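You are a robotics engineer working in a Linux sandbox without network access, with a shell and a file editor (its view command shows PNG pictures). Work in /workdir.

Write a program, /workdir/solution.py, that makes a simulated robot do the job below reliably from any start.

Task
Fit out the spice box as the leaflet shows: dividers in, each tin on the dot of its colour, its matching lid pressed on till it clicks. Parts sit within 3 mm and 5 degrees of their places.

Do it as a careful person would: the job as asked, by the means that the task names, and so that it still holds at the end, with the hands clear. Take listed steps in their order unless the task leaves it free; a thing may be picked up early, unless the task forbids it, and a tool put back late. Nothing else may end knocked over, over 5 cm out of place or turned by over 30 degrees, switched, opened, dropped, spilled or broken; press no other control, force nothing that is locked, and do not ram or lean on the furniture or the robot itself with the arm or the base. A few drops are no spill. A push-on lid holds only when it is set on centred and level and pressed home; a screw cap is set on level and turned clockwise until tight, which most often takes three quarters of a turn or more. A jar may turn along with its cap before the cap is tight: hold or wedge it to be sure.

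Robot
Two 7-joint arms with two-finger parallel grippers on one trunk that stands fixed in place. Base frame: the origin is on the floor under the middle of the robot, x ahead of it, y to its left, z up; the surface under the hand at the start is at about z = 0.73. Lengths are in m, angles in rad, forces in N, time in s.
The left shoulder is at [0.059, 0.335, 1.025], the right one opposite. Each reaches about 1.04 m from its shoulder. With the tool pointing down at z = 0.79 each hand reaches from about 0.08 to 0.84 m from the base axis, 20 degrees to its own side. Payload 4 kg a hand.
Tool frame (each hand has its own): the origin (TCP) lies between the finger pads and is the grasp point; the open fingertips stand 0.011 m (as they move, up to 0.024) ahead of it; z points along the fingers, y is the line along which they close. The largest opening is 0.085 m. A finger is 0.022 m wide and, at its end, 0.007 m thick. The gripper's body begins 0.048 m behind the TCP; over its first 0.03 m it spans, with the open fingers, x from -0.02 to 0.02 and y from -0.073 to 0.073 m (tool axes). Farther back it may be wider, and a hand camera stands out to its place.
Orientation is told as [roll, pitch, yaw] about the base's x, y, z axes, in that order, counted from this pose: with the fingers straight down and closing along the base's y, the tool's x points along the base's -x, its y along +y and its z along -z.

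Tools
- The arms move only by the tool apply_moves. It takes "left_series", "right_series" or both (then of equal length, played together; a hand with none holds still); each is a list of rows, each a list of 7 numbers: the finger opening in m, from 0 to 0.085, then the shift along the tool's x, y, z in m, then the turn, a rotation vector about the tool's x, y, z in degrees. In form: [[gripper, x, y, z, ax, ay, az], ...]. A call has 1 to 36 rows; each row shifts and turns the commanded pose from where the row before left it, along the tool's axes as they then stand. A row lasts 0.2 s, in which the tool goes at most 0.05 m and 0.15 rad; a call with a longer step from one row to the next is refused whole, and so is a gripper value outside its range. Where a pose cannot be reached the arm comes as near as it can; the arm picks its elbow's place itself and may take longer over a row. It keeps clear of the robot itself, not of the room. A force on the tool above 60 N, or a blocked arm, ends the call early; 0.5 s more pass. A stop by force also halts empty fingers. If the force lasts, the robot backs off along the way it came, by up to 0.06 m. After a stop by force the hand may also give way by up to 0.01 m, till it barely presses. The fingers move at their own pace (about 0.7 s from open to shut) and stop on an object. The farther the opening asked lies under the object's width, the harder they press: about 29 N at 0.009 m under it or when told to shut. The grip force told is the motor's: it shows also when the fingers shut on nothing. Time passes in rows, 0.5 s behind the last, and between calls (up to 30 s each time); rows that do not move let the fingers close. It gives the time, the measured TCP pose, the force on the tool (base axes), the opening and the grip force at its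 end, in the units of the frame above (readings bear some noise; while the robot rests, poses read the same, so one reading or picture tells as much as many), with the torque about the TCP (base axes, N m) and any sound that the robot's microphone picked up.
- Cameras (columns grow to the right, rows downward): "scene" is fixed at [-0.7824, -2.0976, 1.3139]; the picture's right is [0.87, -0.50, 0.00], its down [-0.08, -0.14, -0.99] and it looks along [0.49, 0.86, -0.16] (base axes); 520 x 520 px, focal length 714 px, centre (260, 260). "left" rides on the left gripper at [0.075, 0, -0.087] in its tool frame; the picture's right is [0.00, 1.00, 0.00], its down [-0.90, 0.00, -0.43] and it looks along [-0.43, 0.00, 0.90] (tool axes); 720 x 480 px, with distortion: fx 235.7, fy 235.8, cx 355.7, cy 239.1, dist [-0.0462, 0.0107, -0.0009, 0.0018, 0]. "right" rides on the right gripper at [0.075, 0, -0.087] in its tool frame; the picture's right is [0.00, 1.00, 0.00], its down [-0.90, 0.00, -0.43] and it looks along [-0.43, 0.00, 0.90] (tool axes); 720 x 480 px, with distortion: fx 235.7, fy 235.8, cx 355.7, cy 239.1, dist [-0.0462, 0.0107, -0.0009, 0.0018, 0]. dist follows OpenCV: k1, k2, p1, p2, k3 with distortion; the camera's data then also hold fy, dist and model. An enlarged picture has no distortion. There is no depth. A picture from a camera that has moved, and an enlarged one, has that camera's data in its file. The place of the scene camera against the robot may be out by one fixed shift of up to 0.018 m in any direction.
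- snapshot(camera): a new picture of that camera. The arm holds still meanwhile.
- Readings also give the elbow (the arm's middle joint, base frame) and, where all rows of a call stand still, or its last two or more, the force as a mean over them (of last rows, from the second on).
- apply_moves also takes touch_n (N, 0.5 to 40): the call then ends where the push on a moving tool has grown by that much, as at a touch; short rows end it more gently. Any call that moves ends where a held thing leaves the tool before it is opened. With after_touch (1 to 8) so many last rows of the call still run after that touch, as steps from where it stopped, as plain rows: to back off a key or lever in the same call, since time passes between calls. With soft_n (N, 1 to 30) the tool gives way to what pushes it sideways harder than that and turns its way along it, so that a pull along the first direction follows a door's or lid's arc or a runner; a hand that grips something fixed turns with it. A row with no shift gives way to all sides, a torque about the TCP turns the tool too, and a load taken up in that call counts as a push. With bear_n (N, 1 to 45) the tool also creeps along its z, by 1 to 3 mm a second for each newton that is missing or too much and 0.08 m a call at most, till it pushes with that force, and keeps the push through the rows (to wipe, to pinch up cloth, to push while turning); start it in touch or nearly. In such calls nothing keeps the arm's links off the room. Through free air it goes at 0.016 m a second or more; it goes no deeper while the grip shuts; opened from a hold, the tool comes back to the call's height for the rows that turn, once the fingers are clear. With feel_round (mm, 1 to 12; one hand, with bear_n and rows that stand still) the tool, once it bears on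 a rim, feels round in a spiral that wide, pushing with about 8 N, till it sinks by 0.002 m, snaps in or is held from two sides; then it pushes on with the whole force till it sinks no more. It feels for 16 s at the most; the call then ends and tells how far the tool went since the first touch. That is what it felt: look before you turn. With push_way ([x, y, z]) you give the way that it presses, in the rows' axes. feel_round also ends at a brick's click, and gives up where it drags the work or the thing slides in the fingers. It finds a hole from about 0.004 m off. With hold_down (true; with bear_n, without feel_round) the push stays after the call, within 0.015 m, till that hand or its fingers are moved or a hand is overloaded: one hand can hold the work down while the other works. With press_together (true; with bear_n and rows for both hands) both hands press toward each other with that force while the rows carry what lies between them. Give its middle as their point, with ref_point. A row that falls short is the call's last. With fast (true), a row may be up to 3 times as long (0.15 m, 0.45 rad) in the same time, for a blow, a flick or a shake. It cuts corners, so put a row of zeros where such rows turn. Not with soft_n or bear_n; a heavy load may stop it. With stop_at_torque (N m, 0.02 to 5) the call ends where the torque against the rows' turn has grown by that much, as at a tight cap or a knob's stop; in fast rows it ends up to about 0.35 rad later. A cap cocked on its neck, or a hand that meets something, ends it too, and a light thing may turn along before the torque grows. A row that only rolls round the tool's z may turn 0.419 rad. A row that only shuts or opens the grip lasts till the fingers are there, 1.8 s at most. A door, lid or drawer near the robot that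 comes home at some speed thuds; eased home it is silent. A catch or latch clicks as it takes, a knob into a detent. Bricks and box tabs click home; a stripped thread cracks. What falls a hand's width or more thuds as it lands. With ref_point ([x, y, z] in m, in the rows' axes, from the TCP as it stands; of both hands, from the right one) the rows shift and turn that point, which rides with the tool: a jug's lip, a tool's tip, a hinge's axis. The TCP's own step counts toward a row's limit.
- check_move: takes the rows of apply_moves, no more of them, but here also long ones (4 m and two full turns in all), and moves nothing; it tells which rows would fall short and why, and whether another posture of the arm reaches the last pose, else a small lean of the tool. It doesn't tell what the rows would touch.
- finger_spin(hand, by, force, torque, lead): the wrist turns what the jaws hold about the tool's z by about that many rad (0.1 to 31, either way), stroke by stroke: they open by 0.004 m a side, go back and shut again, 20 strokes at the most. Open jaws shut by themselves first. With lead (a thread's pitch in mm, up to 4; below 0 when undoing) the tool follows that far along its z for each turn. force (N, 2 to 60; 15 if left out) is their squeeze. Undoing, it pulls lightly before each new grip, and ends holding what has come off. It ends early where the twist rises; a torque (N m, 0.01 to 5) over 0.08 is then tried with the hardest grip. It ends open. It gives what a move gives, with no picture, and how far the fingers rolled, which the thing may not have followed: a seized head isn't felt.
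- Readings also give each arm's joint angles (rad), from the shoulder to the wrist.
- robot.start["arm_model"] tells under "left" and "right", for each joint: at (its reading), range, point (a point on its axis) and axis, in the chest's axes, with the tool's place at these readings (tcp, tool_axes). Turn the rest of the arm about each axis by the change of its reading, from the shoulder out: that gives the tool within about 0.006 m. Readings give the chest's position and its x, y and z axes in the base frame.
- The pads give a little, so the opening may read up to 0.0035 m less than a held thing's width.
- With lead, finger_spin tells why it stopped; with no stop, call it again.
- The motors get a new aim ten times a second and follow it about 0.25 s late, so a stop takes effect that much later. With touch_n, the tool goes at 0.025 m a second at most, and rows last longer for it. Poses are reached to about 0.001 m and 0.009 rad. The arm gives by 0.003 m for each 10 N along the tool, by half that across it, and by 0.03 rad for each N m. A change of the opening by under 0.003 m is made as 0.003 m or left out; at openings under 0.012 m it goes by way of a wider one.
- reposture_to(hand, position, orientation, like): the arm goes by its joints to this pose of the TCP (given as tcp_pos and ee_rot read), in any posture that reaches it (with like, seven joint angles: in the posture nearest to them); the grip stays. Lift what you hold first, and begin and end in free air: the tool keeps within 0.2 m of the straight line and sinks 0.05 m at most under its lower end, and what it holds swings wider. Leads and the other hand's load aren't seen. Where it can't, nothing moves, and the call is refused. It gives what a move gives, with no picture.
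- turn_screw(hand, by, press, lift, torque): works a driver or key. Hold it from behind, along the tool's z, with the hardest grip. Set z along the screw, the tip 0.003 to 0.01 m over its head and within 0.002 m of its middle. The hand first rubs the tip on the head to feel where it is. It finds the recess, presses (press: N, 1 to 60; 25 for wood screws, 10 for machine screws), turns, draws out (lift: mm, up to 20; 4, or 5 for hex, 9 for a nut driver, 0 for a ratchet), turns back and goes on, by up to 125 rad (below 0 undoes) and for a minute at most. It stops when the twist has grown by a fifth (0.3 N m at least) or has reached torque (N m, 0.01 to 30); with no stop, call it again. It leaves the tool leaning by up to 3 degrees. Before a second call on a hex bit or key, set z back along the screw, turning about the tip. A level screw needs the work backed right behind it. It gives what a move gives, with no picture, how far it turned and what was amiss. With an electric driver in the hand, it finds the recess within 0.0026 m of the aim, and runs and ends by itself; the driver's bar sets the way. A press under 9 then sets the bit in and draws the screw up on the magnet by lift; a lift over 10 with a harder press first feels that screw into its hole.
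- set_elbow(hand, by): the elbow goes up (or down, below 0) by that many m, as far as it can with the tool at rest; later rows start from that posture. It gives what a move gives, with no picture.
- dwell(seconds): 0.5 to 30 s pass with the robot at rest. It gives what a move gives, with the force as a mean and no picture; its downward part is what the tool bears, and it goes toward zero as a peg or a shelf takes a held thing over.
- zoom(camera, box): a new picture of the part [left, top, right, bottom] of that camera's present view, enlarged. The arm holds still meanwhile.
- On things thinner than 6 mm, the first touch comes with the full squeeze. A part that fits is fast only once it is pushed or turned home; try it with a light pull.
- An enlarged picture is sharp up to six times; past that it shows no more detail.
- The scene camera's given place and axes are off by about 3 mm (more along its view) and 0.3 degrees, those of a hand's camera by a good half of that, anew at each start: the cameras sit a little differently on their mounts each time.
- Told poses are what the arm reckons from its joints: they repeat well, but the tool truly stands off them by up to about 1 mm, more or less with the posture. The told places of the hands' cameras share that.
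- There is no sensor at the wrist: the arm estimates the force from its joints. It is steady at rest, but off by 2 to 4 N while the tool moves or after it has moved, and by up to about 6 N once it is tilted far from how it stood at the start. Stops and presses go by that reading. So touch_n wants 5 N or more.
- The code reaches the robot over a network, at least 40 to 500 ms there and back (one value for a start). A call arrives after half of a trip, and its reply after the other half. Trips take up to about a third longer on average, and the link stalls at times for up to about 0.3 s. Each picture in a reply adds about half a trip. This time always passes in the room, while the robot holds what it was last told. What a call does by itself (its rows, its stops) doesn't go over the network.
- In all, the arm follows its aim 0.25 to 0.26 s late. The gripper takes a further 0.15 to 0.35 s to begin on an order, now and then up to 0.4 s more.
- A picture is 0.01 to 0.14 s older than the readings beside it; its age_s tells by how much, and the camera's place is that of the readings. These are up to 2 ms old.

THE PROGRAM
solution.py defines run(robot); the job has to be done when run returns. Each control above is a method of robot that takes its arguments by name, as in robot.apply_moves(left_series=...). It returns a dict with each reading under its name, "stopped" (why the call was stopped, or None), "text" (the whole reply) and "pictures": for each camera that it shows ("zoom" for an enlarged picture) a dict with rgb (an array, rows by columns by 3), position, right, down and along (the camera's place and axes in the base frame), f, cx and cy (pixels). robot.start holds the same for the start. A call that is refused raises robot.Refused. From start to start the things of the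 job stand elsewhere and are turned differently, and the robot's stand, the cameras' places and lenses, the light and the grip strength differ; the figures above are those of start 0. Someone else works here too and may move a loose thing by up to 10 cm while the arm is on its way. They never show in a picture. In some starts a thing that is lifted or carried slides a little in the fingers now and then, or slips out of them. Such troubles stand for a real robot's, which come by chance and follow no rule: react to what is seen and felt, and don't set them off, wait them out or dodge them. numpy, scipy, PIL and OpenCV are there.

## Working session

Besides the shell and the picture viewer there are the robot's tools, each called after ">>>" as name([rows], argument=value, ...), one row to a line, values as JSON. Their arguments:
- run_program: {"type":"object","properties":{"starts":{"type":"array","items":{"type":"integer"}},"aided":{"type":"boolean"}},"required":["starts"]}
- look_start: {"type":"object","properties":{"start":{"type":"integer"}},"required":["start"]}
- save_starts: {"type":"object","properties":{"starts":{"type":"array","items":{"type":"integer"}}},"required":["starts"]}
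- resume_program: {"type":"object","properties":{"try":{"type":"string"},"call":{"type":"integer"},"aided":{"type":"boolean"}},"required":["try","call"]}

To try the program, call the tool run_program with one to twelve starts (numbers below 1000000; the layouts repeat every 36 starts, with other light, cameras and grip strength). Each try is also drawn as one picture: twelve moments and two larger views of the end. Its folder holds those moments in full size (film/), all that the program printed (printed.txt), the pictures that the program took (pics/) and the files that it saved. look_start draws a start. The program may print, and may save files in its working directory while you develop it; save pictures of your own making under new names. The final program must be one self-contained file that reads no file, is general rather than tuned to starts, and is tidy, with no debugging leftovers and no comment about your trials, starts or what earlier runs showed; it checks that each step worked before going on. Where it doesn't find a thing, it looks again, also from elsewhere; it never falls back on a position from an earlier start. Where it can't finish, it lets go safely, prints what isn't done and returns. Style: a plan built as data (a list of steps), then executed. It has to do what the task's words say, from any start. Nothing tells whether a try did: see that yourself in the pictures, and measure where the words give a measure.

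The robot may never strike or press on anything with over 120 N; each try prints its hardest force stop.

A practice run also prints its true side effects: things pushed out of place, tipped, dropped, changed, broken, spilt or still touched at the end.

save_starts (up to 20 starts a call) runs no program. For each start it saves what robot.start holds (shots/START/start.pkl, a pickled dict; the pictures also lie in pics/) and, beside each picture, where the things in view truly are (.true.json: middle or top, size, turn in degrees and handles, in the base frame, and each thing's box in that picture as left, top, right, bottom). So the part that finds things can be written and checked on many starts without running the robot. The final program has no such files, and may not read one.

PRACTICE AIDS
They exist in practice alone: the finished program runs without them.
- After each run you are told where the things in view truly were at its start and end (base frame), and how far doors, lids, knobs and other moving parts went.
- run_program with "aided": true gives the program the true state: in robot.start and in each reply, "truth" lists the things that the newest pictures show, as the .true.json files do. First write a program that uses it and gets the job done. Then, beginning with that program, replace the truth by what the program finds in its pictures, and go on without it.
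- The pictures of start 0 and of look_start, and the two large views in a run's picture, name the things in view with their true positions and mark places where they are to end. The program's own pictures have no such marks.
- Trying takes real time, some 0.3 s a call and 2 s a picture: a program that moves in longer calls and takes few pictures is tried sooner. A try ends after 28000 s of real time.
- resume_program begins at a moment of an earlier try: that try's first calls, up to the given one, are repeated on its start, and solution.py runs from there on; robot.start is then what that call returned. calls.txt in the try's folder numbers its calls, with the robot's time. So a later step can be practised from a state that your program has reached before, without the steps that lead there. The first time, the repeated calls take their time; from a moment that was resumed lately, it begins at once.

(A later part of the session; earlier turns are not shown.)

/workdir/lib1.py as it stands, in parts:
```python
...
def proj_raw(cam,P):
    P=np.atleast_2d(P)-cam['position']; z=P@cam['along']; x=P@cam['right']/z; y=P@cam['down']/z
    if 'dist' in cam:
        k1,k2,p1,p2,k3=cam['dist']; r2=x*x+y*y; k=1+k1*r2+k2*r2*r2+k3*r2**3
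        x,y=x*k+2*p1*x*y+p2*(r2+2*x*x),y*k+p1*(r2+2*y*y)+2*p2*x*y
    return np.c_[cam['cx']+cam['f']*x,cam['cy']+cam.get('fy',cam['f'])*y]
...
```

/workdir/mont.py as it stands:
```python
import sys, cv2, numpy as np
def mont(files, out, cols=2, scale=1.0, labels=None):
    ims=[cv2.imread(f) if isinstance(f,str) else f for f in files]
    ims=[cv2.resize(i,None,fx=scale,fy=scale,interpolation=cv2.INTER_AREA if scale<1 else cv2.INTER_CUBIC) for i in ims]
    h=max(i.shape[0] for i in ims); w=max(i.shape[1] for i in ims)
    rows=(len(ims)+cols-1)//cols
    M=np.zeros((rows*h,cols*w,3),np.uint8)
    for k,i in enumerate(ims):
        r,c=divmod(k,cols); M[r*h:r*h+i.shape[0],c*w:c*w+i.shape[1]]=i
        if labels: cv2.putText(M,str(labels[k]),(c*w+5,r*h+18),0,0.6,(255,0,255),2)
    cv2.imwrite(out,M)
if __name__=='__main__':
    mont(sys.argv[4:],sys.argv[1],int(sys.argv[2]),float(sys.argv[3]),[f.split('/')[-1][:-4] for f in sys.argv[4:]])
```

>>> run_program(starts=[0,1,2,3,7,11,13,16,18,22,25,35], aided=true)

```text
start 0: the program ran to its end; ended at 35 s after 25 calls; force stops 0; side effects: none; picture: runs/007_start0/film.png
truly, at the start (base frame, m): spice box middle [0.491, 0.35, 0.754], turned 15.0 degrees; long divider middle [0.672, 0.312, 0.754], turned -92.0 degrees; short divider middle [0.715, 0.384, 0.754], turned -92.0 degrees; short divider middle [0.741, 0.59, 0.746], turned -82.0 degrees; short divider middle [0.632, 0.088, 0.746], turned 86.0 degrees; red tin middle [0.568, 0.73, 0.759], turned -144.0 degrees; yellow tin middle [0.466, 0.74, 0.759], turned 131.0 degrees; green tin middle [0.439, 0.493, 0.759], turned -11.0 degrees; blue tin middle [0.665, 0.673, 0.759], turned -39.0 degrees; orange tin middle [0.527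, 0.519, 0.759], turned 113.0 degrees; black tin middle [0.313, 0.555, 0.759], turned 39.0 degrees; white tin middle [0.403, 0.588, 0.759], turned 141.0 degrees; purple tin middle [0.636, 0.587, 0.759], turned -28.0 degrees; red lid middle [0.57, 0.08, 0.737], turned -173.0 degrees; yellow lid middle [0.736, 0.101, 0.737], turned -101.0 degrees; green lid middle [0.402, 0.101, 0.737], turned 14.0 degrees
truly, at the end (base frame, m): spice box middle [0.491, 0.35, 0.754], turned 15.0 degrees; long divider middle [0.672, 0.312, 0.754], turned -92.0 degrees; short divider middle [0.715, 0.384, 0.754], turned -92.0 degrees; short divider middle [0.741, 0.59, 0.746], turned -82.0 degrees; short divider middle [0.632, 0.088, 0.746], turned 86.0 degrees; yellow tin middle [0.466, 0.74, 0.759], turned 131.0 degrees; blue tin middle [0.665, 0.673, 0.759], turned -39.0 degrees; orange tin middle [0.527, 0.519, 0.759], turned 113.0 degrees; black tin middle [0.313, 0.555, 0.759], turned 39.0 degrees; white tin middle [0.403, 0.588, 0.759], turned 141.0 degrees; purple tin middle [0.636, 0.587, 0.759], turned -28.0 degrees; red lid middle [0.57, 0.08, 0.737], turned -173.0 degrees; yellow lid middle [0.736, 0.101, 0.737], turned -101.0 degrees; green lid middle [0.402, 0.101, 0.737], turned 14.0 degrees; blue lid middle [0.779, -0.012, 0.737], turned 41.0 degrees; orange lid middle [0.467, 0.203, 0.737], turned 152.0 degrees

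start 1: the program ran to its end; ended at 36 s after 25 calls; force stops 0; side effects: none; picture: runs/007_start1/film.png
truly, at the start (base frame, m): spice box middle [0.565, 0.29, 0.754], turned -90.0 degrees; long divider middle [0.681, 0.3, 0.754], turned -90.0 degrees; short divider middle [0.721, 0.374, 0.754], turned -90.0 degrees; short divider middle [0.721, 0.226, 0.754], turned -90.0 degrees; short divider middle [0.729, 0.05, 0.746], turned 81.0 degrees; red tin middle [0.618, 0.582, 0.759], turned 154.0 degrees; yellow tin middle [0.593, 0.676, 0.759], turned 32.0 degrees; green tin middle [0.403, 0.34, 0.759], turned 145.0 degrees; blue tin middle [0.577, 0.478, 0.759], turned -97.0 degrees; orange tin middle [0.74, 0.482, 0.759], turned 100.0 degrees; black tin middle [0.324, 0.673, 0.759], turned -100.0 degrees; white tin middle [0.339, 0.461, 0.759], turned -27.0 degrees; purple tin middle [0.498, 0.665, 0.759], turned -157.0 degrees; red lid middle [0.494, 0.069, 0.737], turned 23.0 degrees; yellow lid middle [0.626, 0.109, 0.737], turned -117.0 degrees; green lid middle [0.633, -0.086, 0.737], turned 143.0 degrees
truly, at the end (base frame, m): spice box middle [0.565, 0.29, 0.754], turned -90.0 degrees; long divider middle [0.681, 0.3, 0.754], turned -90.0 degrees; short divider middle [0.721, 0.374, 0.754], turned -90.0 degrees; short divider middle [0.721, 0.226, 0.754], turned -90.0 degrees; short divider middle [0.729, 0.05, 0.746], turned 81.0 degrees; green tin middle [0.403, 0.34, 0.759], turned 145.0 degrees; blue tin middle [0.577, 0.478, 0.759], turned -97.0 degrees; orange tin middle [0.74, 0.482, 0.759], turned 100.0 degrees; black tin middle [0.324, 0.673, 0.759], turned -100.0 degrees; white tin middle [0.339, 0.461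, 0.759], turned -27.0 degrees; red lid middle [0.494, 0.069, 0.737], turned 23.0 degrees; yellow lid middle [0.626, 0.109, 0.737], turned -117.0 degrees; green lid middle [0.633, -0.086, 0.737], turned 143.0 degrees; blue lid middle [0.335, 0.209, 0.737], turned 66.0 degrees; orange lid middle [0.385, 0.046, 0.737], turned -40.0 degrees; black lid middle [0.407, -0.038, 0.737], turned 175.0 degrees

start 2: the program ran to its end; ended at 33 s after 25 calls; force stops 0; side effects: none; picture: runs/007_start2/film.png
truly, at the start (base frame, m): spice box middle [0.498, 0.295, 0.754], turned 173.0 degrees; long divider middle [0.674, 0.347, 0.754], turned -89.0 degrees; short divider middle [0.742, 0.584, 0.746], turned -58.0 degrees; short divider middle [0.535, 0.459, 0.746], turned 153.0 degrees; short divider middle [0.754, 0.349, 0.754], turned -89.0 degrees; red tin middle [0.63, 0.738, 0.759], turned -112.0 degrees; yellow tin middle [0.627, 0.584, 0.759], turned 39.0 degrees; green tin middle [0.325, 0.564, 0.759], turned 124.0 degrees; blue tin middle [0.488, 0.549, 0.759], turned -160.0 degrees; orange tin middle [0.405, 0.571, 0.759], turned 63.0 degrees; black tin middle [0.519, 0.712, 0.759], turned 94.0 degrees; white tin middle [0.423, 0.449, 0.759], turned -54.0 degrees; purple tin middle [0.72, 0.68, 0.759], turned -174.0 degrees; red lid middle [0.58, -0.09, 0.737], turned 89.0 degrees; yellow lid middle [0.506, 0.166, 0.737], turned -91.0 degrees; green lid middle [0.405, 0.158, 0.737], turned -56.0 degrees
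truly, at the end (base frame, m): spice box middle [0.498, 0.295, 0.754], turned 173.0 degrees; long divider middle [0.674, 0.347, 0.754], turned -89.0 degrees; short divider middle [0.742, 0.584, 0.746], turned -58.0 degrees; short divider middle [0.535, 0.459, 0.746], turned 153.0 degrees; short divider middle [0.754, 0.349, 0.754], turned -89.0 degrees; red tin middle [0.63, 0.738, 0.759], turned -112.0 degrees; yellow tin middle [0.627, 0.584, 0.759], turned 39.0 degrees; green tin middle [0.325, 0.564, 0.759], turned 124.0 degrees; orange tin middle [0.405, 0.571, 0.759], turned 63.0 degrees; white tin middle [0.423, 0.449, 0.759], turned -54.0 degrees; purple tin middle [0.72, 0.68, 0.759], turned -174.0 degrees; red lid middle [0.58, -0.09, 0.737], turned 89.0 degrees; yellow lid middle [0.506, 0.166, 0.737], turned -91.0 degrees; green lid middle [0.405, 0.158, 0.737], turned -56.0 degrees; blue lid middle [0.694, 0.123, 0.737], turned -109.0 degrees; orange lid middle [0.755, -0.067, 0.737], turned -24.0 degrees

start 3: the program ran to its end; ended at 36 s after 25 calls; force stops 0; side effects: none; picture: runs/007_start3/film.png
truly, at the start (base frame, m): spice box middle [0.455, 0.351, 0.754], turned -91.0 degrees; long divider middle [0.681, 0.3, 0.754], turned -90.0 degrees; short divider middle [0.596, 0.239, 0.746], turned -109.0 degrees; short divider middle [0.527, 0.149, 0.746], turned 95.0 degrees; short divider middle [0.761, 0.3, 0.754], turned -90.0 degrees; red tin middle [0.64, 0.739, 0.759], turned 72.0 degrees; yellow tin middle [0.728, 0.652, 0.759], turned -135.0 degrees; green tin middle [0.406, 0.52, 0.759], turned -73.0 degrees; blue tin middle [0.687, 0.476, 0.759], turned 10.0 degrees; orange tin middle [0.567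, 0.476, 0.759], turned -157.0 degrees; black tin middle [0.491, 0.613, 0.759], turned -82.0 degrees; white tin middle [0.62, 0.349, 0.759], turned 2.0 degrees; purple tin middle [0.388, 0.707, 0.759], turned -173.0 degrees; red lid middle [0.562, -0.065, 0.737], turned -60.0 degrees; yellow lid middle [0.616, 0.044, 0.737], turned -22.0 degrees; green lid middle [0.583, 0.13, 0.737], turned -116.0 degrees
truly, at the end (base frame, m): spice box middle [0.455, 0.351, 0.754], turned -91.0 degrees; long divider middle [0.681, 0.3, 0.754], turned -90.0 degrees; short divider middle [0.596, 0.239, 0.746], turned -109.0 degrees; short divider middle [0.527, 0.149, 0.746], turned 95.0 degrees; short divider middle [0.761, 0.3, 0.754], turned -90.0 degrees; red tin middle [0.64, 0.739, 0.759], turned 72.0 degrees; yellow tin middle [0.728, 0.652, 0.759], turned -135.0 degrees; green tin middle [0.406, 0.52, 0.759], turned -73.0 degrees; blue tin middle [0.687, 0.476, 0.759], turned 10.0 degrees; orange tin middle [0.567, 0.476, 0.759], turned -157.0 degrees; black tin middle [0.491, 0.613, 0.759], turned -82.0 degrees; white tin middle [0.62, 0.349, 0.759], turned 2.0 degrees; purple tin middle [0.388, 0.707, 0.759], turned -173.0 degrees; red lid middle [0.562, -0.065, 0.737], turned -60.0 degrees; yellow lid middle [0.616, 0.044, 0.737], turned -22.0 degrees; green lid middle [0.583, 0.13, 0.737], turned -116.0 degrees

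start 7: the program ran to its end; ended at 34 s after 25 calls; force stops 0; side effects: none; picture: runs/007_start7/film.png
truly, at the start (base frame, m): spice box middle [0.485, 0.278, 0.754], turned -15.0 degrees; long divider middle [0.781, 0.3, 0.754], turned -90.0 degrees; short divider middle [0.884, 0.627, 0.746], turned 9.0 degrees; short divider middle [0.68, 0.114, 0.746], turned -93.0 degrees; short divider middle [0.706, 0.254, 0.746], turned 109.0 degrees; red tin middle [0.488, 0.431, 0.759], turned 54.0 degrees; yellow tin middle [0.668, 0.411, 0.759], turned 28.0 degrees; green tin middle [0.608, 0.485, 0.759], turned -30.0 degrees; blue tin middle [0.652, 0.559, 0.759], turned 145.0 degrees; orange tin middle [0.752, 0.619, 0.759], turned 49.0 degrees; black tin middle [0.79, 0.699, 0.759], turned 35.0 degrees; white tin middle [0.739, 0.498, 0.759], turned -129.0 degrees; purple tin middle [0.429, 0.588, 0.759], turned -96.0 degrees; red lid middle [0.418, 0.053, 0.737], turned 160.0 degrees; yellow lid middle [0.761, 0.113, 0.737], turned 46.0 degrees; green lid middle [0.75, -0.085, 0.737], turned 84.0 degrees
truly, at the end (base frame, m): spice box middle [0.485, 0.278, 0.754], turned -15.0 degrees; long divider middle [0.781, 0.3, 0.754], turned -90.0 degrees; short divider middle [0.884, 0.627, 0.746], turned 9.0 degrees; short divider middle [0.68, 0.114, 0.746], turned -93.0 degrees; short divider middle [0.706, 0.254, 0.746], turned 109.0 degrees; red tin middle [0.488, 0.431, 0.759], turned 54.0 degrees; yellow tin middle [0.668, 0.411, 0.759], turned 28.0 degrees; green tin middle [0.608, 0.485, 0.759], turned -30.0 degrees; blue tin middle [0.652, 0.559, 0.759], turned 145.0 degrees; purple tin middle [0.429, 0.588, 0.759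], turned -96.0 degrees; red lid middle [0.418, 0.053, 0.737], turned 160.0 degrees; yellow lid middle [0.761, 0.113, 0.737], turned 46.0 degrees; green lid middle [0.75, -0.085, 0.737], turned 84.0 degrees; blue lid middle [0.586, 0.027, 0.737], turned 76.0 degrees; orange lid middle [0.503, 0.086, 0.737], turned -100.0 degrees; black lid middle [0.671, -0.05, 0.737], turned -62.0 degrees

start 11: the program ran to its end; ended at 31 s after 25 calls; force stops 0; side effects: none; picture: runs/007_start11/film.png
truly, at the start (base frame, m): spice box middle [0.561, 0.3, 0.754], turned -90.0 degrees; long divider middle [0.681, 0.3, 0.754], turned -90.0 degrees; short divider middle [0.721, 0.374, 0.754], turned -90.0 degrees; short divider middle [0.704, 0.136, 0.734], turned 179.0 degrees; short divider middle [0.761, 0.3, 0.754], turned -90.0 degrees; red tin middle [0.581, 0.571, 0.759], turned 61.0 degrees; yellow tin middle [0.306, 0.592, 0.759], turned -73.0 degrees; green tin middle [0.744, 0.576, 0.759], turned 155.0 degrees; blue tin middle [0.459, 0.521, 0.759], turned 88.0 degrees; orange tin middle [0.594, 0.486, 0.759], turned 145.0 degrees; black tin middle [0.405, 0.657, 0.759], turned 127.0 degrees; white tin middle [0.697, 0.506, 0.759], turned -172.0 degrees; purple tin middle [0.658, 0.668, 0.759], turned -167.0 degrees; red lid middle [0.434, -0.119, 0.737], turned 100.0 degrees; yellow lid middle [0.714, 0.095, 0.737], turned -163.0 degrees; green lid middle [0.494, 0.028, 0.737], turned 116.0 degrees
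truly, at the end (base frame, m): spice box middle [0.561, 0.3, 0.754], turned -90.0 degrees; long divider middle [0.681, 0.3, 0.754], turned -90.0 degrees; short divider middle [0.721, 0.374, 0.754], turned -90.0 degrees; short divider middle [0.704, 0.136, 0.734], turned 179.0 degrees; short divider middle [0.761, 0.3, 0.754], turned -90.0 degrees; green tin middle [0.744, 0.576, 0.759], turned 155.0 degrees; blue tin middle [0.459, 0.521, 0.759], turned 88.0 degrees; orange tin middle [0.594, 0.486, 0.759], turned 145.0 degrees; white tin middle [0.697, 0.506, 0.759], turned -172.0 degrees; purple tin middle [0.658, 0.668, 0.759], turned -167.0 degrees; red lid middle [0.434, -0.119, 0.737], turned 100.0 degrees; yellow lid middle [0.714, 0.095, 0.737], turned -163.0 degrees; green lid middle [0.494, 0.028, 0.737], turned 116.0 degrees; blue lid middle [0.362, 0.15, 0.737], turned -85.0 degrees; orange lid middle [0.384, 0.262, 0.737], turned -77.0 degrees; black lid middle [0.628, 0.018, 0.737], turned -132.0 degrees

start 13: the program ran to its end; ended at 44 s after 25 calls; force stops 0; side effects: none; picture: runs/007_start13/film.png
truly, at the start (base frame, m): spice box middle [0.57, 0.334, 0.754], turned -92.0 degrees; long divider middle [0.363, 0.542, 0.746], turned 87.0 degrees; short divider middle [0.666, 0.544, 0.746], turned -20.0 degrees; short divider middle [0.721, 0.276, 0.754], turned -90.0 degrees; short divider middle [0.441, 0.394, 0.746], turned -62.0 degrees; red tin middle [0.376, 0.745, 0.759], turned -51.0 degrees; yellow tin middle [0.7, 0.722, 0.759], turned -26.0 degrees; green tin middle [0.668, 0.624, 0.759], turned -36.0 degrees; blue tin middle [0.517, 0.613, 0.759], turned -47.0 degrees; orange tin middle [0.559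, 0.521, 0.759], turned 150.0 degrees; black tin middle [0.529, 0.722, 0.759], turned -33.0 degrees; white tin middle [0.594, 0.61, 0.759], turned -116.0 degrees; purple tin middle [0.605, 0.727, 0.759], turned 19.0 degrees; red lid middle [0.421, 0.056, 0.737], turned 108.0 degrees; yellow lid middle [0.735, 0.079, 0.737], turned -159.0 degrees; green lid middle [0.38, 0.274, 0.737], turned -24.0 degrees
truly, at the end (base frame, m): spice box middle [0.57, 0.334, 0.754], turned -92.0 degrees; long divider middle [0.363, 0.542, 0.746], turned 87.0 degrees; short divider middle [0.666, 0.544, 0.746], turned -20.0 degrees; short divider middle [0.721, 0.276, 0.754], turned -90.0 degrees; short divider middle [0.441, 0.394, 0.746], turned -62.0 degrees; red tin middle [0.376, 0.745, 0.759], turned -51.0 degrees; yellow tin middle [0.7, 0.722, 0.759], turned -26.0 degrees; green tin middle [0.668, 0.624, 0.759], turned -36.0 degrees; blue tin middle [0.517, 0.613, 0.759], turned -47.0 degrees; orange tin middle [0.559, 0.521, 0.759], turned 150.0 degrees; black tin middle [0.529, 0.722, 0.759], turned -33.0 degrees; white tin middle [0.594, 0.61, 0.759], turned -116.0 degrees; purple tin middle [0.605, 0.727, 0.759], turned 19.0 degrees; red lid middle [0.421, 0.056, 0.737], turned 108.0 degrees; yellow lid middle [0.735, 0.079, 0.737], turned -159.0 degrees; green lid middle [0.38, 0.274, 0.737], turned -24.0 degrees

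start 16: the program ran to its end; ended at 37 s after 25 calls; force stops 0; side effects: none; picture: runs/007_start16/film.png
truly, at the start (base frame, m): spice box middle [0.49, 0.285, 0.754], turned 161.0 degrees; long divider middle [0.724, 0.309, 0.754], turned -87.0 degrees; short divider middle [0.761, 0.104, 0.746], turned 163.0 degrees; short divider middle [0.767, 0.237, 0.754], turned -87.0 degrees; short divider middle [0.584, 0.413, 0.746], turned -176.0 degrees; red tin middle [0.766, 0.515, 0.759], turned 2.0 degrees; yellow tin middle [0.429, 0.457, 0.759], turned -32.0 degrees; green tin middle [0.548, 0.735, 0.759], turned 106.0 degrees; blue tin middle [0.42, 0.553, 0.759], turned -13.0 degrees; orange tin middle [0.563, 0.46, 0.759], turned 175.0 degrees; black tin middle [0.808, 0.591, 0.759], turned 159.0 degrees; white tin middle [0.734, 0.703, 0.759], turned -88.0 degrees; purple tin middle [0.677, 0.569, 0.759], turned 152.0 degrees; red lid middle [0.628, -0.098, 0.737], turned 163.0 degrees; yellow lid middle [0.835, -0.003, 0.737], turned 152.0 degrees; green lid middle [0.573, 0.132, 0.737], turned 10.0 degrees
truly, at the end (base frame, m): spice box middle [0.49, 0.285, 0.754], turned 161.0 degrees; long divider middle [0.724, 0.309, 0.754], turned -87.0 degrees; short divider middle [0.761, 0.104, 0.746], turned 163.0 degrees; short divider middle [0.767, 0.237, 0.754], turned -87.0 degrees; short divider middle [0.584, 0.413, 0.746], turned -176.0 degrees; red tin middle [0.766, 0.515, 0.759], turned 2.0 degrees; yellow tin middle [0.429, 0.457, 0.759], turned -32.0 degrees; blue tin middle [0.42, 0.553, 0.759], turned -13.0 degrees; orange tin middle [0.563, 0.46, 0.759], turned 175.0 degrees; black tin middle [0.808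, 0.591, 0.759], turned 159.0 degrees; purple tin middle [0.677, 0.569, 0.759], turned 152.0 degrees; red lid middle [0.628, -0.098, 0.737], turned 163.0 degrees; yellow lid middle [0.835, -0.003, 0.737], turned 152.0 degrees; green lid middle [0.573, 0.132, 0.737], turned 10.0 degrees; blue lid middle [0.447, -0.008, 0.737], turned -126.0 degrees; orange lid middle [0.716, 0.014, 0.737], turned 118.0 degrees

start 18: the program ran to its end; ended at 33 s after 25 calls; force stops 0; side effects: none; picture: runs/007_start18/film.png
truly, at the start (base frame, m): spice box middle [0.613, 0.405, 0.754], turned -90.0 degrees; long divider middle [0.697, 0.317, 0.734], turned -90.0 degrees; short divider middle [0.745, 0.721, 0.746], turned -94.0 degrees; short divider middle [0.749, 0.594, 0.746], turned -130.0 degrees; short divider middle [0.486, 0.403, 0.746], turned -123.0 degrees; red tin middle [0.483, 0.587, 0.759], turned 160.0 degrees; yellow tin middle [0.65, 0.704, 0.759], turned 12.0 degrees; green tin middle [0.563, 0.585, 0.759], turned -51.0 degrees; blue tin middle [0.654, 0.607, 0.759], turned -108.0 degrees; orange tin middle [0.631, 0.782, 0.759], turned -118.0 degrees; black tin middle [0.457, 0.766, 0.759], turned -174.0 degrees; white tin middle [0.491, 0.504, 0.759], turned 126.0 degrees; purple tin middle [0.413, 0.655, 0.759], turned -176.0 degrees; red lid middle [0.514, 0.227, 0.737], turned -87.0 degrees; yellow lid middle [0.534, 0.115, 0.737], turned 105.0 degrees; green lid middle [0.647, 0.223, 0.737], turned 86.0 degrees
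truly, at the end (base frame, m): spice box middle [0.613, 0.405, 0.754], turned -90.0 degrees; long divider middle [0.697, 0.317, 0.734], turned -90.0 degrees; short divider middle [0.745, 0.721, 0.746], turned -94.0 degrees; short divider middle [0.749, 0.594, 0.746], turned -130.0 degrees; short divider middle [0.486, 0.403, 0.746], turned -123.0 degrees; red tin middle [0.483, 0.587, 0.759], turned 160.0 degrees; yellow tin middle [0.65, 0.704, 0.759], turned 12.0 degrees; green tin middle [0.563, 0.585, 0.759], turned -51.0 degrees; blue tin middle [0.654, 0.607, 0.759], turned -108.0 degrees; orange tin middle [0.631, 0.782, 0.759], turned -118.0 degrees; black tin middle [0.457, 0.766, 0.759], turned -174.0 degrees; white tin middle [0.491, 0.504, 0.759], turned 126.0 degrees; purple tin middle [0.413, 0.655, 0.759], turned -176.0 degrees; red lid middle [0.514, 0.227, 0.737], turned -87.0 degrees; yellow lid middle [0.534, 0.115, 0.737], turned 105.0 degrees; green lid middle [0.647, 0.223, 0.737], turned 86.0 degrees

start 22: the program ran to its end; ended at 37 s after 25 calls; force stops 0; side effects: none; picture: runs/007_start22/film.png
truly, at the start (base frame, m): spice box middle [0.619, 0.273, 0.754], turned -90.0 degrees; long divider middle [0.73, 0.304, 0.754], turned -90.0 degrees; short divider middle [0.77, 0.378, 0.754], turned -90.0 degrees; short divider middle [0.77, 0.23, 0.754], turned -90.0 degrees; short divider middle [0.81, 0.304, 0.754], turned -90.0 degrees; red tin middle [0.478, 0.602, 0.759], turned 137.0 degrees; yellow tin middle [0.666, 0.495, 0.759], turned -174.0 degrees; green tin middle [0.814, 0.608, 0.759], turned -22.0 degrees; blue tin middle [0.552, 0.596, 0.759], turned 172.0 degrees; orange tin middle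 [0.473, 0.37, 0.759], turned -118.0 degrees; black tin middle [0.633, 0.671, 0.759], turned -103.0 degrees; white tin middle [0.595, 0.45, 0.759], turned 179.0 degrees; purple tin middle [0.72, 0.585, 0.759], turned 15.0 degrees; red lid middle [0.814, -0.027, 0.737], turned 56.0 degrees; yellow lid middle [0.602, -0.046, 0.737], turned 176.0 degrees; green lid middle [0.671, 0.082, 0.737], turned 139.0 degrees
truly, at the end (base frame, m): spice box middle [0.619, 0.273, 0.754], turned -90.0 degrees; long divider middle [0.73, 0.304, 0.754], turned -90.0 degrees; short divider middle [0.77, 0.378, 0.754], turned -90.0 degrees; short divider middle [0.77, 0.23, 0.754], turned -90.0 degrees; short divider middle [0.81, 0.304, 0.754], turned -90.0 degrees; red tin middle [0.478, 0.602, 0.759], turned 137.0 degrees; yellow tin middle [0.666, 0.495, 0.759], turned -174.0 degrees; green tin middle [0.814, 0.608, 0.759], turned -22.0 degrees; blue tin middle [0.552, 0.596, 0.759], turned 172.0 degrees; orange tin middle [0.473, 0.37, 0.759], turned -118.0 degrees; black tin middle [0.633, 0.671, 0.759], turned -103.0 degrees; white tin middle [0.595, 0.45, 0.759], turned 179.0 degrees; purple tin middle [0.72, 0.585, 0.759], turned 15.0 degrees; red lid middle [0.814, -0.027, 0.737], turned 56.0 degrees; yellow lid middle [0.602, -0.046, 0.737], turned 176.0 degrees; green lid middle [0.671, 0.082, 0.737], turned 139.0 degrees

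start 25: the program ran to its end; ended at 32 s after 25 calls; force stops 0; side effects: none; picture: runs/007_start25/film.png
truly, at the start (base frame, m): spice box middle [0.618, 0.359, 0.754], turned -92.0 degrees; long divider middle [0.731, 0.35, 0.754], turned -90.0 degrees; short divider middle [0.717, 0.573, 0.746], turned 164.0 degrees; short divider middle [0.466, 0.38, 0.746], turned -107.0 degrees; short divider middle [0.811, 0.35, 0.754], turned -90.0 degrees; red tin middle [0.582, 0.785, 0.759], turned -133.0 degrees; yellow tin middle [0.603, 0.665, 0.759], turned 83.0 degrees; green tin middle [0.553, 0.567, 0.759], turned -2.0 degrees; blue tin middle [0.67, 0.657, 0.759], turned -62.0 degrees; orange tin middle [0.773, 0.709, 0.759], turned -50.0 degrees; black tin middle [0.395, 0.476, 0.759], turned -27.0 degrees; white tin middle [0.853, 0.628, 0.759], turned 112.0 degrees; purple tin middle [0.522, 0.654, 0.759], turned 129.0 degrees; red lid middle [0.562, 0.153, 0.737], turned 157.0 degrees; yellow lid middle [0.656, 0.131, 0.737], turned 59.0 degrees; green lid middle [0.746, 0.126, 0.737], turned 82.0 degrees
truly, at the end (base frame, m): spice box middle [0.618, 0.359, 0.754], turned -92.0 degrees; long divider middle [0.731, 0.35, 0.754], turned -90.0 degrees; short divider middle [0.717, 0.573, 0.746], turned 164.0 degrees; short divider middle [0.466, 0.38, 0.746], turned -107.0 degrees; short divider middle [0.811, 0.35, 0.754], turned -90.0 degrees; red tin middle [0.582, 0.785, 0.759], turned -133.0 degrees; yellow tin middle [0.603, 0.665, 0.759], turned 83.0 degrees; green tin middle [0.553, 0.567, 0.759], turned -2.0 degrees; blue tin middle [0.67, 0.657, 0.759], turned -62.0 degrees; orange tin middle [0.773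, 0.709, 0.759], turned -50.0 degrees; black tin middle [0.395, 0.476, 0.759], turned -27.0 degrees; white tin middle [0.853, 0.628, 0.759], turned 112.0 degrees; purple tin middle [0.522, 0.654, 0.759], turned 129.0 degrees; red lid middle [0.562, 0.153, 0.737], turned 157.0 degrees; yellow lid middle [0.656, 0.131, 0.737], turned 59.0 degrees; green lid middle [0.746, 0.126, 0.737], turned 82.0 degrees

start 35: the program ran to its end; ended at 33 s after 25 calls; force stops 0; side effects: none; picture: runs/007_start35/film.png
truly, at the start (base frame, m): spice box middle [0.4, 0.202, 0.754], turned 3.0 degrees; long divider middle [0.681, 0.3, 0.754], turned -90.0 degrees; short divider middle [0.647, 0.507, 0.746], turned 25.0 degrees; short divider middle [0.603, 0.054, 0.746], turned -15.0 degrees; short divider middle [0.761, 0.3, 0.754], turned -90.0 degrees; red tin middle [0.418, 0.534, 0.759], turned 127.0 degrees; yellow tin middle [0.513, 0.619, 0.759], turned 26.0 degrees; green tin middle [0.567, 0.703, 0.759], turned -179.0 degrees; blue tin middle [0.766, 0.581, 0.759], turned 4.0 degrees; orange tin middle [0.535, 0.51, 0.759], turned 68.0 degrees; black tin middle [0.415, 0.449, 0.759], turned -35.0 degrees; white tin middle [0.552, 0.429, 0.759], turned 6.0 degrees; purple tin middle [0.698, 0.674, 0.759], turned 132.0 degrees; red lid middle [0.403, -0.117, 0.737], turned -78.0 degrees; yellow lid middle [0.743, 0.086, 0.737], turned 171.0 degrees; green lid middle [0.496, 0.348, 0.737], turned 117.0 degrees
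truly, at the end (base frame, m): spice box middle [0.4, 0.202, 0.754], turned 3.0 degrees; long divider middle [0.681, 0.3, 0.754], turned -90.0 degrees; short divider middle [0.647, 0.507, 0.746], turned 25.0 degrees; short divider middle [0.603, 0.054, 0.746], turned -15.0 degrees; short divider middle [0.761, 0.3, 0.754], turned -90.0 degrees; red tin middle [0.418, 0.534, 0.759], turned 127.0 degrees; yellow tin middle [0.513, 0.619, 0.759], turned 26.0 degrees; green tin middle [0.567, 0.703, 0.759], turned -179.0 degrees; blue tin middle [0.766, 0.581, 0.759], turned 4.0 degrees; orange tin middle [0.535, 0.51, 0.759], turned 68.0 degrees; black tin middle [0.415, 0.449, 0.759], turned -35.0 degrees; white tin middle [0.552, 0.429, 0.759], turned 6.0 degrees; purple tin middle [0.698, 0.674, 0.759], turned 132.0 degrees; red lid middle [0.403, -0.117, 0.737], turned -78.0 degrees; yellow lid middle [0.743, 0.086, 0.737], turned 171.0 degrees; green lid middle [0.496, 0.348, 0.737], turned 117.0 degrees
```

```bash
cd /workdir; cat runs/007_*/printed.txt | head
cat > dev.py <<'E'
import pickle, numpy as np, cv2, glob
from lib1 import proj_raw
def load(s): return pickle.load(open(glob.glob(f'runs/007_start{s}/survey.pkl')[0],'rb'))
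def truth(pics):
    seen={}
    for p in pics:
        for t in p['truth'] or []: seen[(t['name'],tuple(t['centre']))]=t
    return list(seen.values())
def ortho(pic,z,x0,x1,y0,y1,res):
    xs=np.arange(x1,x0,-res); ys=np.arange(y1,y0,-res)
    X,Y=np.meshgrid(xs,ys,indexing='ij')
    P=np.c_[X.ravel(),Y.ravel(),np.full(X.size,z)]
    u=proj_raw(pic,P).reshape(*X.shape,2).astype(np.float32)
    return cv2.remap(pic['rgb'],u[...,0],u[...,1],cv2.INTER_LINEAR),u
E
python3 -c "
from dev import *; from mont import *
out=[]
for s in (18,11,7,35):
    pics=load(s); best=None
    for p in pics:
        im,u=ortho(p,0.73,0.2,1.05,-0.25,0.95,0.0017)
        X,Y=np.meshgrid(np.arange(1.05,0.2,-.0017),np.arange(.95,-.25,-.0017),indexing='ij')
        d=np.hypot(X-p['position'][0],Y-p['position'][1])+10*((u[...,1]>270)|(u[...,1]<1)|(u[...,0]<1)|(u[...,0]>718))
        if best is None: best=d;M=im.copy()
        m=d<best; M[m]=im[m]; best=np.minimum(best,d)
    out.append(M[...,::-1])
mont(out,'view/a.png',2,1.0,[18,11,7,35])
"
```

```text
(no output)
```

View /workdir/view/a.png

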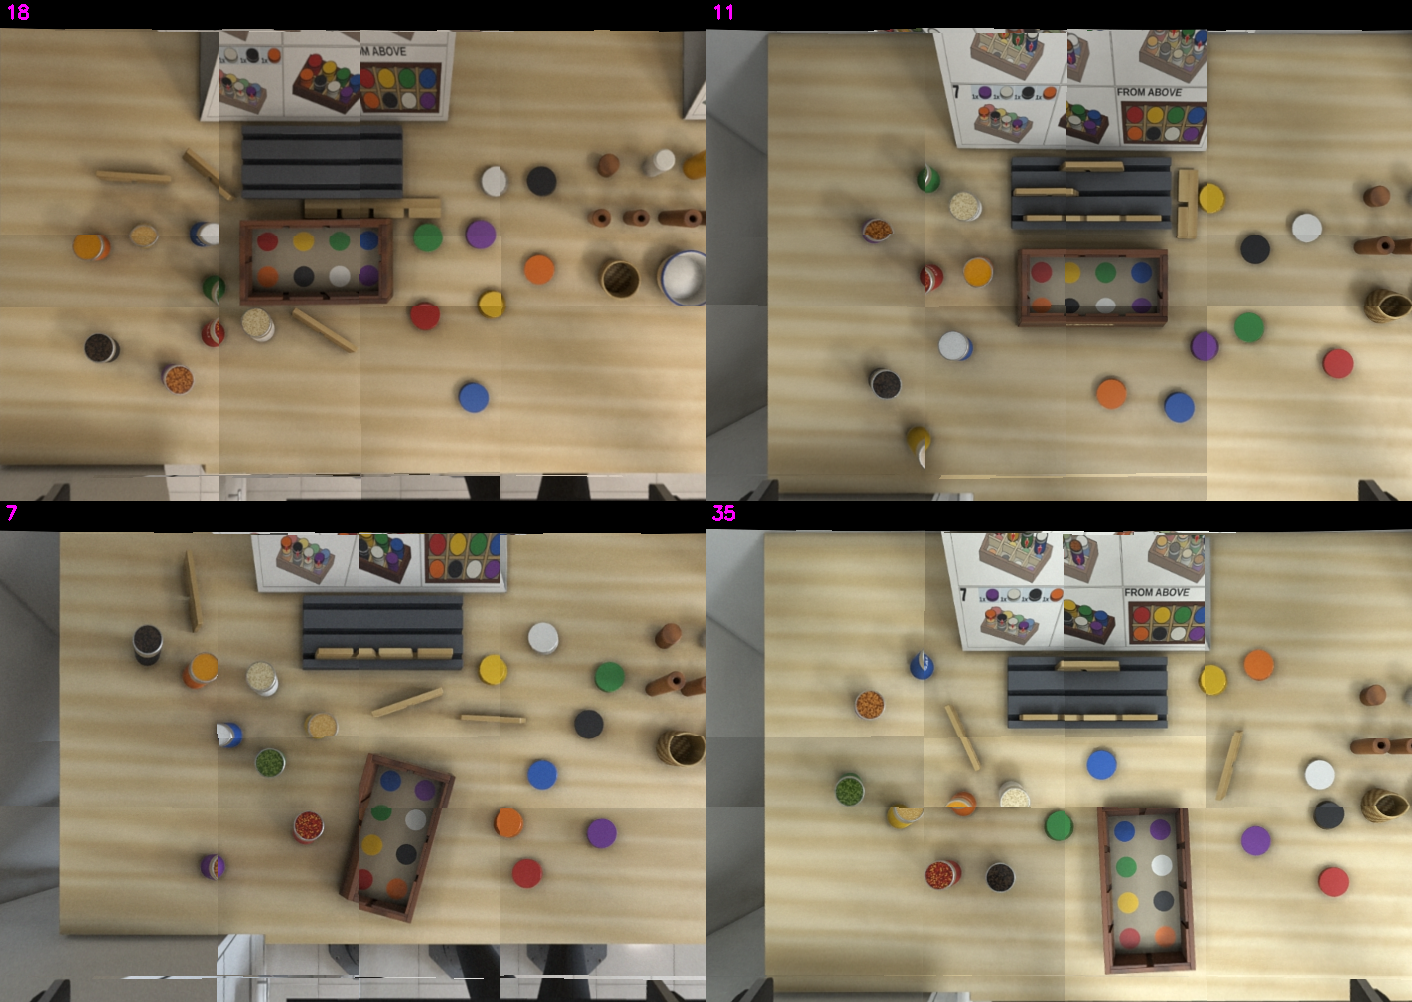

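```bash
cd /workdir; cat > t1.py <<'E'
from dev import *; from mont import *
out=[]
def feat(rgb):
    L=np.log(rgb.astype(np.float32)+12)
    return np.dstack([L.mean(2),2*(L[...,0]-L[...,2]),3*(L[...,1]-(L[...,0]+L[...,2])/2)])
for s in (7,13):
    pics=load(s)
    z=0.762;res=0.0012;B=(0.3,0.96,-0.05,0.8)
    acc=0;W=0;G=0
    for p in pics:
        q=dict(p);q['rgb']=feat(p['rgb'])
        im,u=ortho(q,z,*B,res)
        X,Y=np.meshgrid(np.arange(B[1],B[0],-res),np.arange(B[3],B[2],-res),indexing='ij')
        d=np.hypot(X-p['position'][0],Y-p['position'][1])/(p['position'][2]-z)
        w=(~((u[...,1]>268)|(u[...,1]<2)|(u[...,0]<2)|(u[...,0]>717)))*np.clip(1.3-d,0,1)
        acc=acc+im*w[...,None];W=W+w
    M=acc/np.maximum(W,1e-6)[...,None]
    g=np.sqrt((cv2.Sobel(M,-1,1,0)**2+cv2.Sobel(M,-1,0,1)**2).sum(2))/8
    m=np.median(M[W>0],axis=0);print(m)
    c=np.clip((M-m)*[150,300,300]+128,0,255).astype(np.uint8)
    out+= [cv2.cvtColor(c[...,1],cv2.COLOR_GRAY2BGR),cv2.cvtColor(np.clip(g*2500,0,255).astype(np.uint8),cv2.COLOR_GRAY2BGR)]
mont(out,'view/a.png',2,1.0)
E
python3 t1.py
```

```text
[4.89288712 0.62634283 0.18678552]
[4.76539225 0.6338309  0.2575093 ]
```

View /workdir/view/a.png

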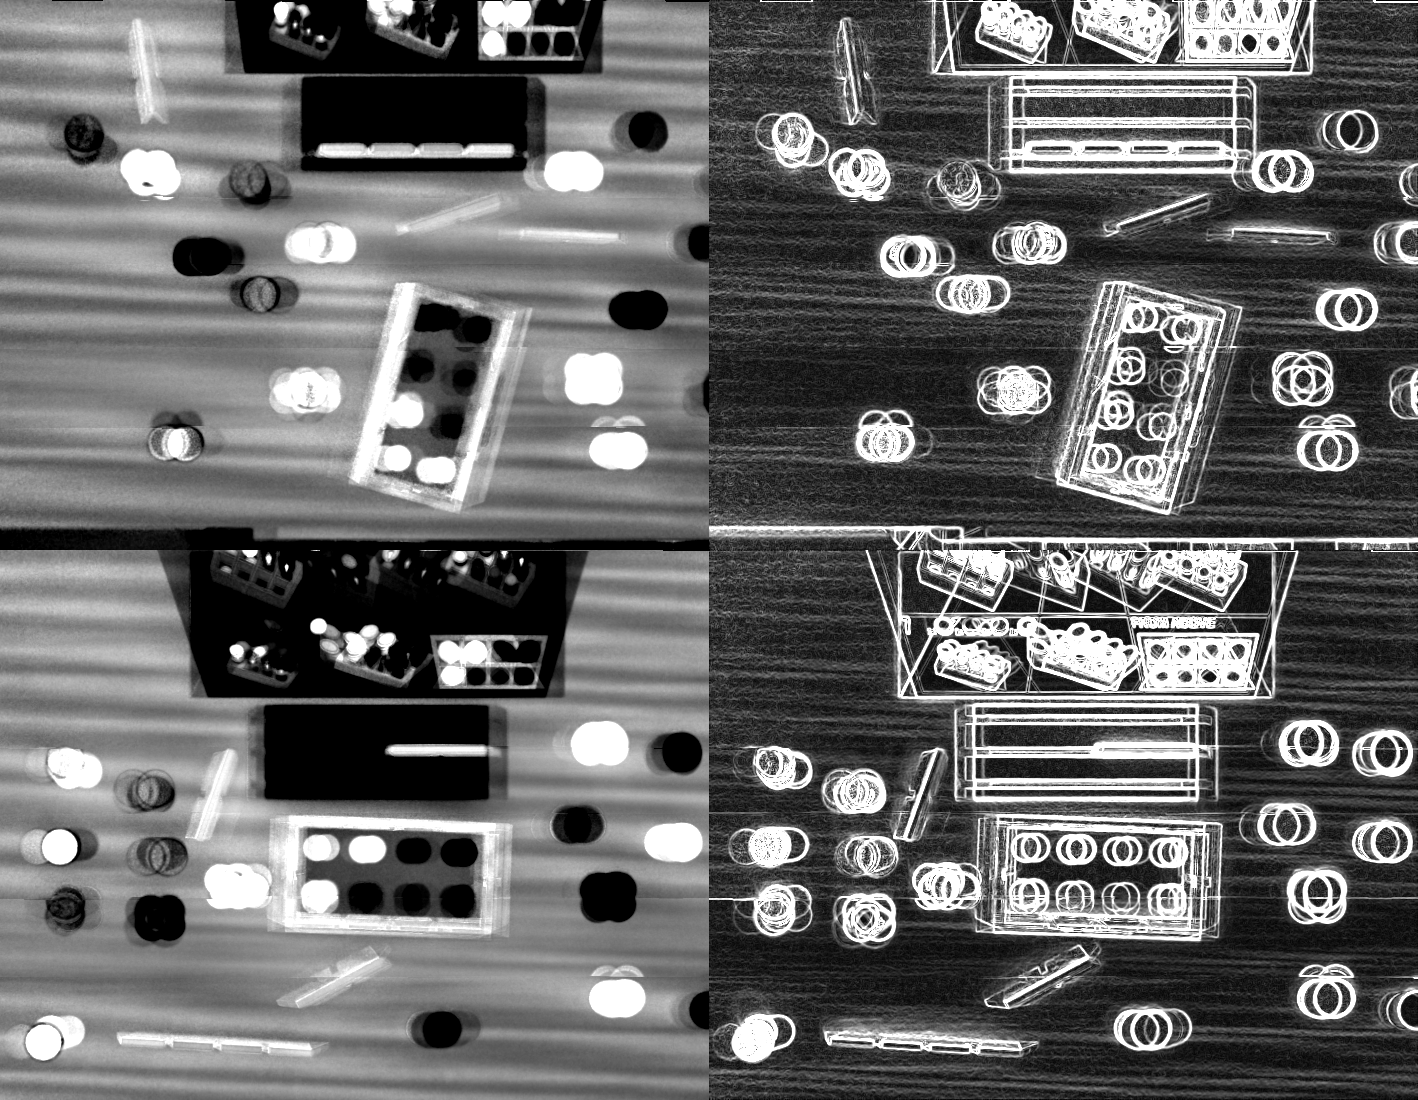

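```bash
cd /workdir; cat > t2.py <<'E'
from dev import *
import collections
def feat(rgb):
    L=np.log(rgb.astype(np.float32)+8)
    return np.dstack([L.mean(2),(L[...,0]-L[...,2]),(L[...,1]-(L[...,0]+L[...,2])/2)])
S=collections.defaultdict(list)
DOT={'red':(-87,29),'yellow':(-29,29),'green':(29,29),'blue':(87,29),'orange':(-87,-29),'black':(-29,-29),'white':(29,-29),'purple':(87,-29)}
for s in [0, 1, 2, 3, 7, 11, 13, 16, 18, 22, 25, 35]:
    pics=load(s); T=truth(pics)
    tabs=[]
    for p in pics:
        F=feat(cv2.GaussianBlur(p['rgb'],(0,0),0.7)); reg=F[:260].reshape(-1,3)
        m=(reg[:,1]>0.12)&(reg[:,1]<0.7)&(np.abs(reg[:,2]-0.07)<0.1)
        tab=np.median(reg[m],axis=0); tabs.append(tab); F=F-tab
        def samp(P,key):
            u=proj_raw(p,np.array(P))
            if (u[:,1]<268).all() and (u>3).all() and (u[:,0]<716).all():
                S[key].append(np.median(F[np.round(u[:,1]).astype(int),np.round(u[:,0]).astype(int)],axis=0))
        g=np.array([[x,y,0] for x in(-.008,0,.008) for y in(-.008,0,.008)])
        for t in T:
            c=np.array(t['centre']); off=(c-p['position']); d=np.hypot(*off[:2])/-off[2]
            if d>1.1: continue
            yaw=np.radians(t['yaw']); ax=np.array([np.cos(yaw),np.sin(yaw),0]); ay=np.array([-ax[1],ax[0],0])
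            if 'lid' in t['name']: samp(g+[*c[:2],0.7435],t['name'])
            elif 'tin' in t['name']:
                samp(g+[*c[:2],0.788],t['name']+' top')
                if d>0.45:
                    a=np.arctan2(-off[1],-off[0])
                    samp([[c[0]+.021*np.cos(a+k),c[1]+.021*np.sin(a+k),z] for k in(-.6,0,.6) for z in (.742,.755,.768)],t['name']+' side')
            elif 'box' in t['name']:
                samp([[*(c+ax*x+ay*y)[:2],0.778] for x in np.linspace(-.1,.1,9) for y in(-.062,.062)],'box rim')
                if d<0.5:
                    for k,(x,y) in DOT.items(): samp(g*.7+[*(c+ax*x/1e3+ay*y/1e3)[:2],0.737],k+' dot')
                    samp([[*(c+ax*x)[:2],0.737] for x in np.linspace(-.07,.07,9)],'box floor')
            else:
                samp([[*(c+ax*x)[:2],t['foot_top_z'][1]] for x in (-.04,-.03,-.02,.02,.03,.04)],'div top')
                e=-(off@ay)/-off[2]
                if abs(e)>.3 and not t['tilt']: samp([c+ax*x+ay*.004*np.sign(e)+[0,0,.005] for x in (-.04,-.03,-.02,.02,.03,.04)],'div side')
        rs=np.random.RandomState(0)
        for k in range(5): samp([[rs.uniform(.25,.3),rs.uniform(-.2,0),.73]],'table')
    print(s,np.round(np.mean(tabs,0),2),np.round(np.std(tabs,0),3))
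np.set_printoptions(precision=2,suppress=True)
for k in sorted(S,key=lambda k:k.split()[::-1]): a=np.array(S[k]); print(f'{k:16s}',len(a),np.median(a,0),np.percentile(a,3,0),np.percentile(a,97,0))
E
python3 t2.py
```

```text
0 [4.95 0.31 0.06] [0.072 0.012 0.004]
1 [5.21 0.38 0.08] [0.075 0.015 0.002]
2 [4.97 0.36 0.07] [0.082 0.012 0.003]
3 [4.99 0.4  0.1 ] [0.081 0.011 0.003]
7 [4.94 0.32 0.07] [0.071 0.02  0.005]
11 [4.93 0.32 0.07] [0.092 0.01  0.003]
13 [4.8  0.34 0.09] [0.099 0.009 0.003]
16 [4.97 0.37 0.07] [0.065 0.013 0.003]
18 [4.87 0.4  0.07] [0.106 0.011 0.003]
22 [4.99 0.27 0.08] [0.099 0.017 0.006]
25 [4.88 0.29 0.09] [0.097 0.011 0.003]
35 [5.13 0.29 0.07] [0.077 0.009 0.003]
black dot        15 [-1.08 -0.35 -0.07] [-1.38 -0.37 -0.08] [-0.76 -0.3  -0.06]
blue dot         12 [-0.76 -1.13 -0.14] [-0.93 -1.19 -0.15] [-0.59 -1.02 -0.13]
green dot        15 [-0.73 -0.39  0.45] [-0.97 -0.42  0.42] [-0.54 -0.33  0.51]
orange dot       13 [-0.67  0.85 -0.07] [-0.85  0.57 -0.13] [-0.43  1.05 -0.  ]
purple dot       12 [-0.63 -0.51 -0.52] [-0.83 -0.53 -0.55] [-0.43 -0.47 -0.44]
red dot          15 [-0.88  0.62 -0.49] [-1.06  0.35 -0.51] [-0.52  0.73 -0.4 ]
white dot        15 [ 0.09 -0.29 -0.05] [-0.25 -0.32 -0.06] [ 0.3  -0.26 -0.04]
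yellow dot       15 [-0.4   0.97  0.37] [-0.78  0.73  0.28] [-0.18  1.09  0.42]
box floor        10 [-0.08 -0.11 -0.02] [-0.19 -0.13 -0.03] [-0.   -0.09 -0.02]
green lid        33 [-0.52 -0.42  0.48] [-0.75 -0.45  0.35] [-0.26 -0.4   0.55]
red lid          29 [-0.52  0.6  -0.49] [-0.82  0.26 -0.54] [-0.09  0.79 -0.36]
yellow lid       34 [-0.21  1.01  0.43] [-0.5   0.54  0.21] [0.12 1.19 0.5 ]
box rim          17 [-0.57  0.22 -0.11] [-0.79  0.04 -0.12] [-0.2   0.31 -0.06]
div side         54 [-0.58  0.22  0.04] [-0.76  0.12  0.02] [-0.13  0.37  0.07]
black tin side   20 [-1.32 -0.18 -0.05] [-1.57 -0.31 -0.08] [-1.14 -0.11 -0.02]
blue tin side    26 [-0.85 -1.07 -0.11] [-1.07 -1.36 -0.13] [-0.5  -0.86 -0.1 ]
green tin side   22 [-0.9  -0.28  0.47] [-1.15 -0.46  0.33] [-0.57 -0.13  0.57]
orange tin side  19 [-0.87  1.14  0.03] [-1.01  0.97 -0.03] [-0.43  1.28  0.1 ]
purple tin side  20 [-0.56 -0.47 -0.63] [-0.8  -0.55 -0.65] [-0.27 -0.31 -0.44]
red tin side     19 [-1.    0.81 -0.49] [-1.16  0.6  -0.55] [-0.73  0.93 -0.36]
white tin side   24 [-0.15 -0.22 -0.05] [-0.52 -0.35 -0.07] [ 0.24 -0.08 -0.03]
yellow tin side  24 [-0.59  1.18  0.47] [-0.91  0.93  0.35] [-0.22  1.33  0.55]
table            156 [ 0.14 -0.04 -0.01] [-0.06 -0.28 -0.06] [0.42 0.03 0.01]
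div top          135 [-0.04  0.15  0.03] [-0.35  0.05  0.01] [0.19 0.23 0.05]
black tin top    29 [-0.94 -0.18 -0.06] [-1.23 -0.34 -0.08] [ 0.12 -0.03 -0.05]
blue tin top     37 [ 0.37 -0.34 -0.06] [ 0.23 -0.36 -0.07] [ 0.5  -0.32 -0.05]
green tin top    28 [-0.57  0.03  0.28] [-0.7  -0.05  0.21] [-0.42  0.14  0.34]
orange tin top   28 [-0.35  1.11  0.29] [-0.5   0.52  0.06] [0.02 1.47 0.45]
purple tin top   34 [-0.53  0.64 -0.01] [-0.68  0.22 -0.08] [-0.22  0.87  0.05]
red tin top      31 [-0.62  0.67 -0.25] [-0.91  0.07 -0.33] [-0.05  0.94 -0.14]
white tin top    35 [ 0.15 -0.03  0.01] [-0.04 -0.14 -0.02] [0.39 0.02 0.03]
yellow tin top   37 [-0.07  0.3   0.07] [-0.2   0.09  0.  ] [0.11 0.38 0.09]
```

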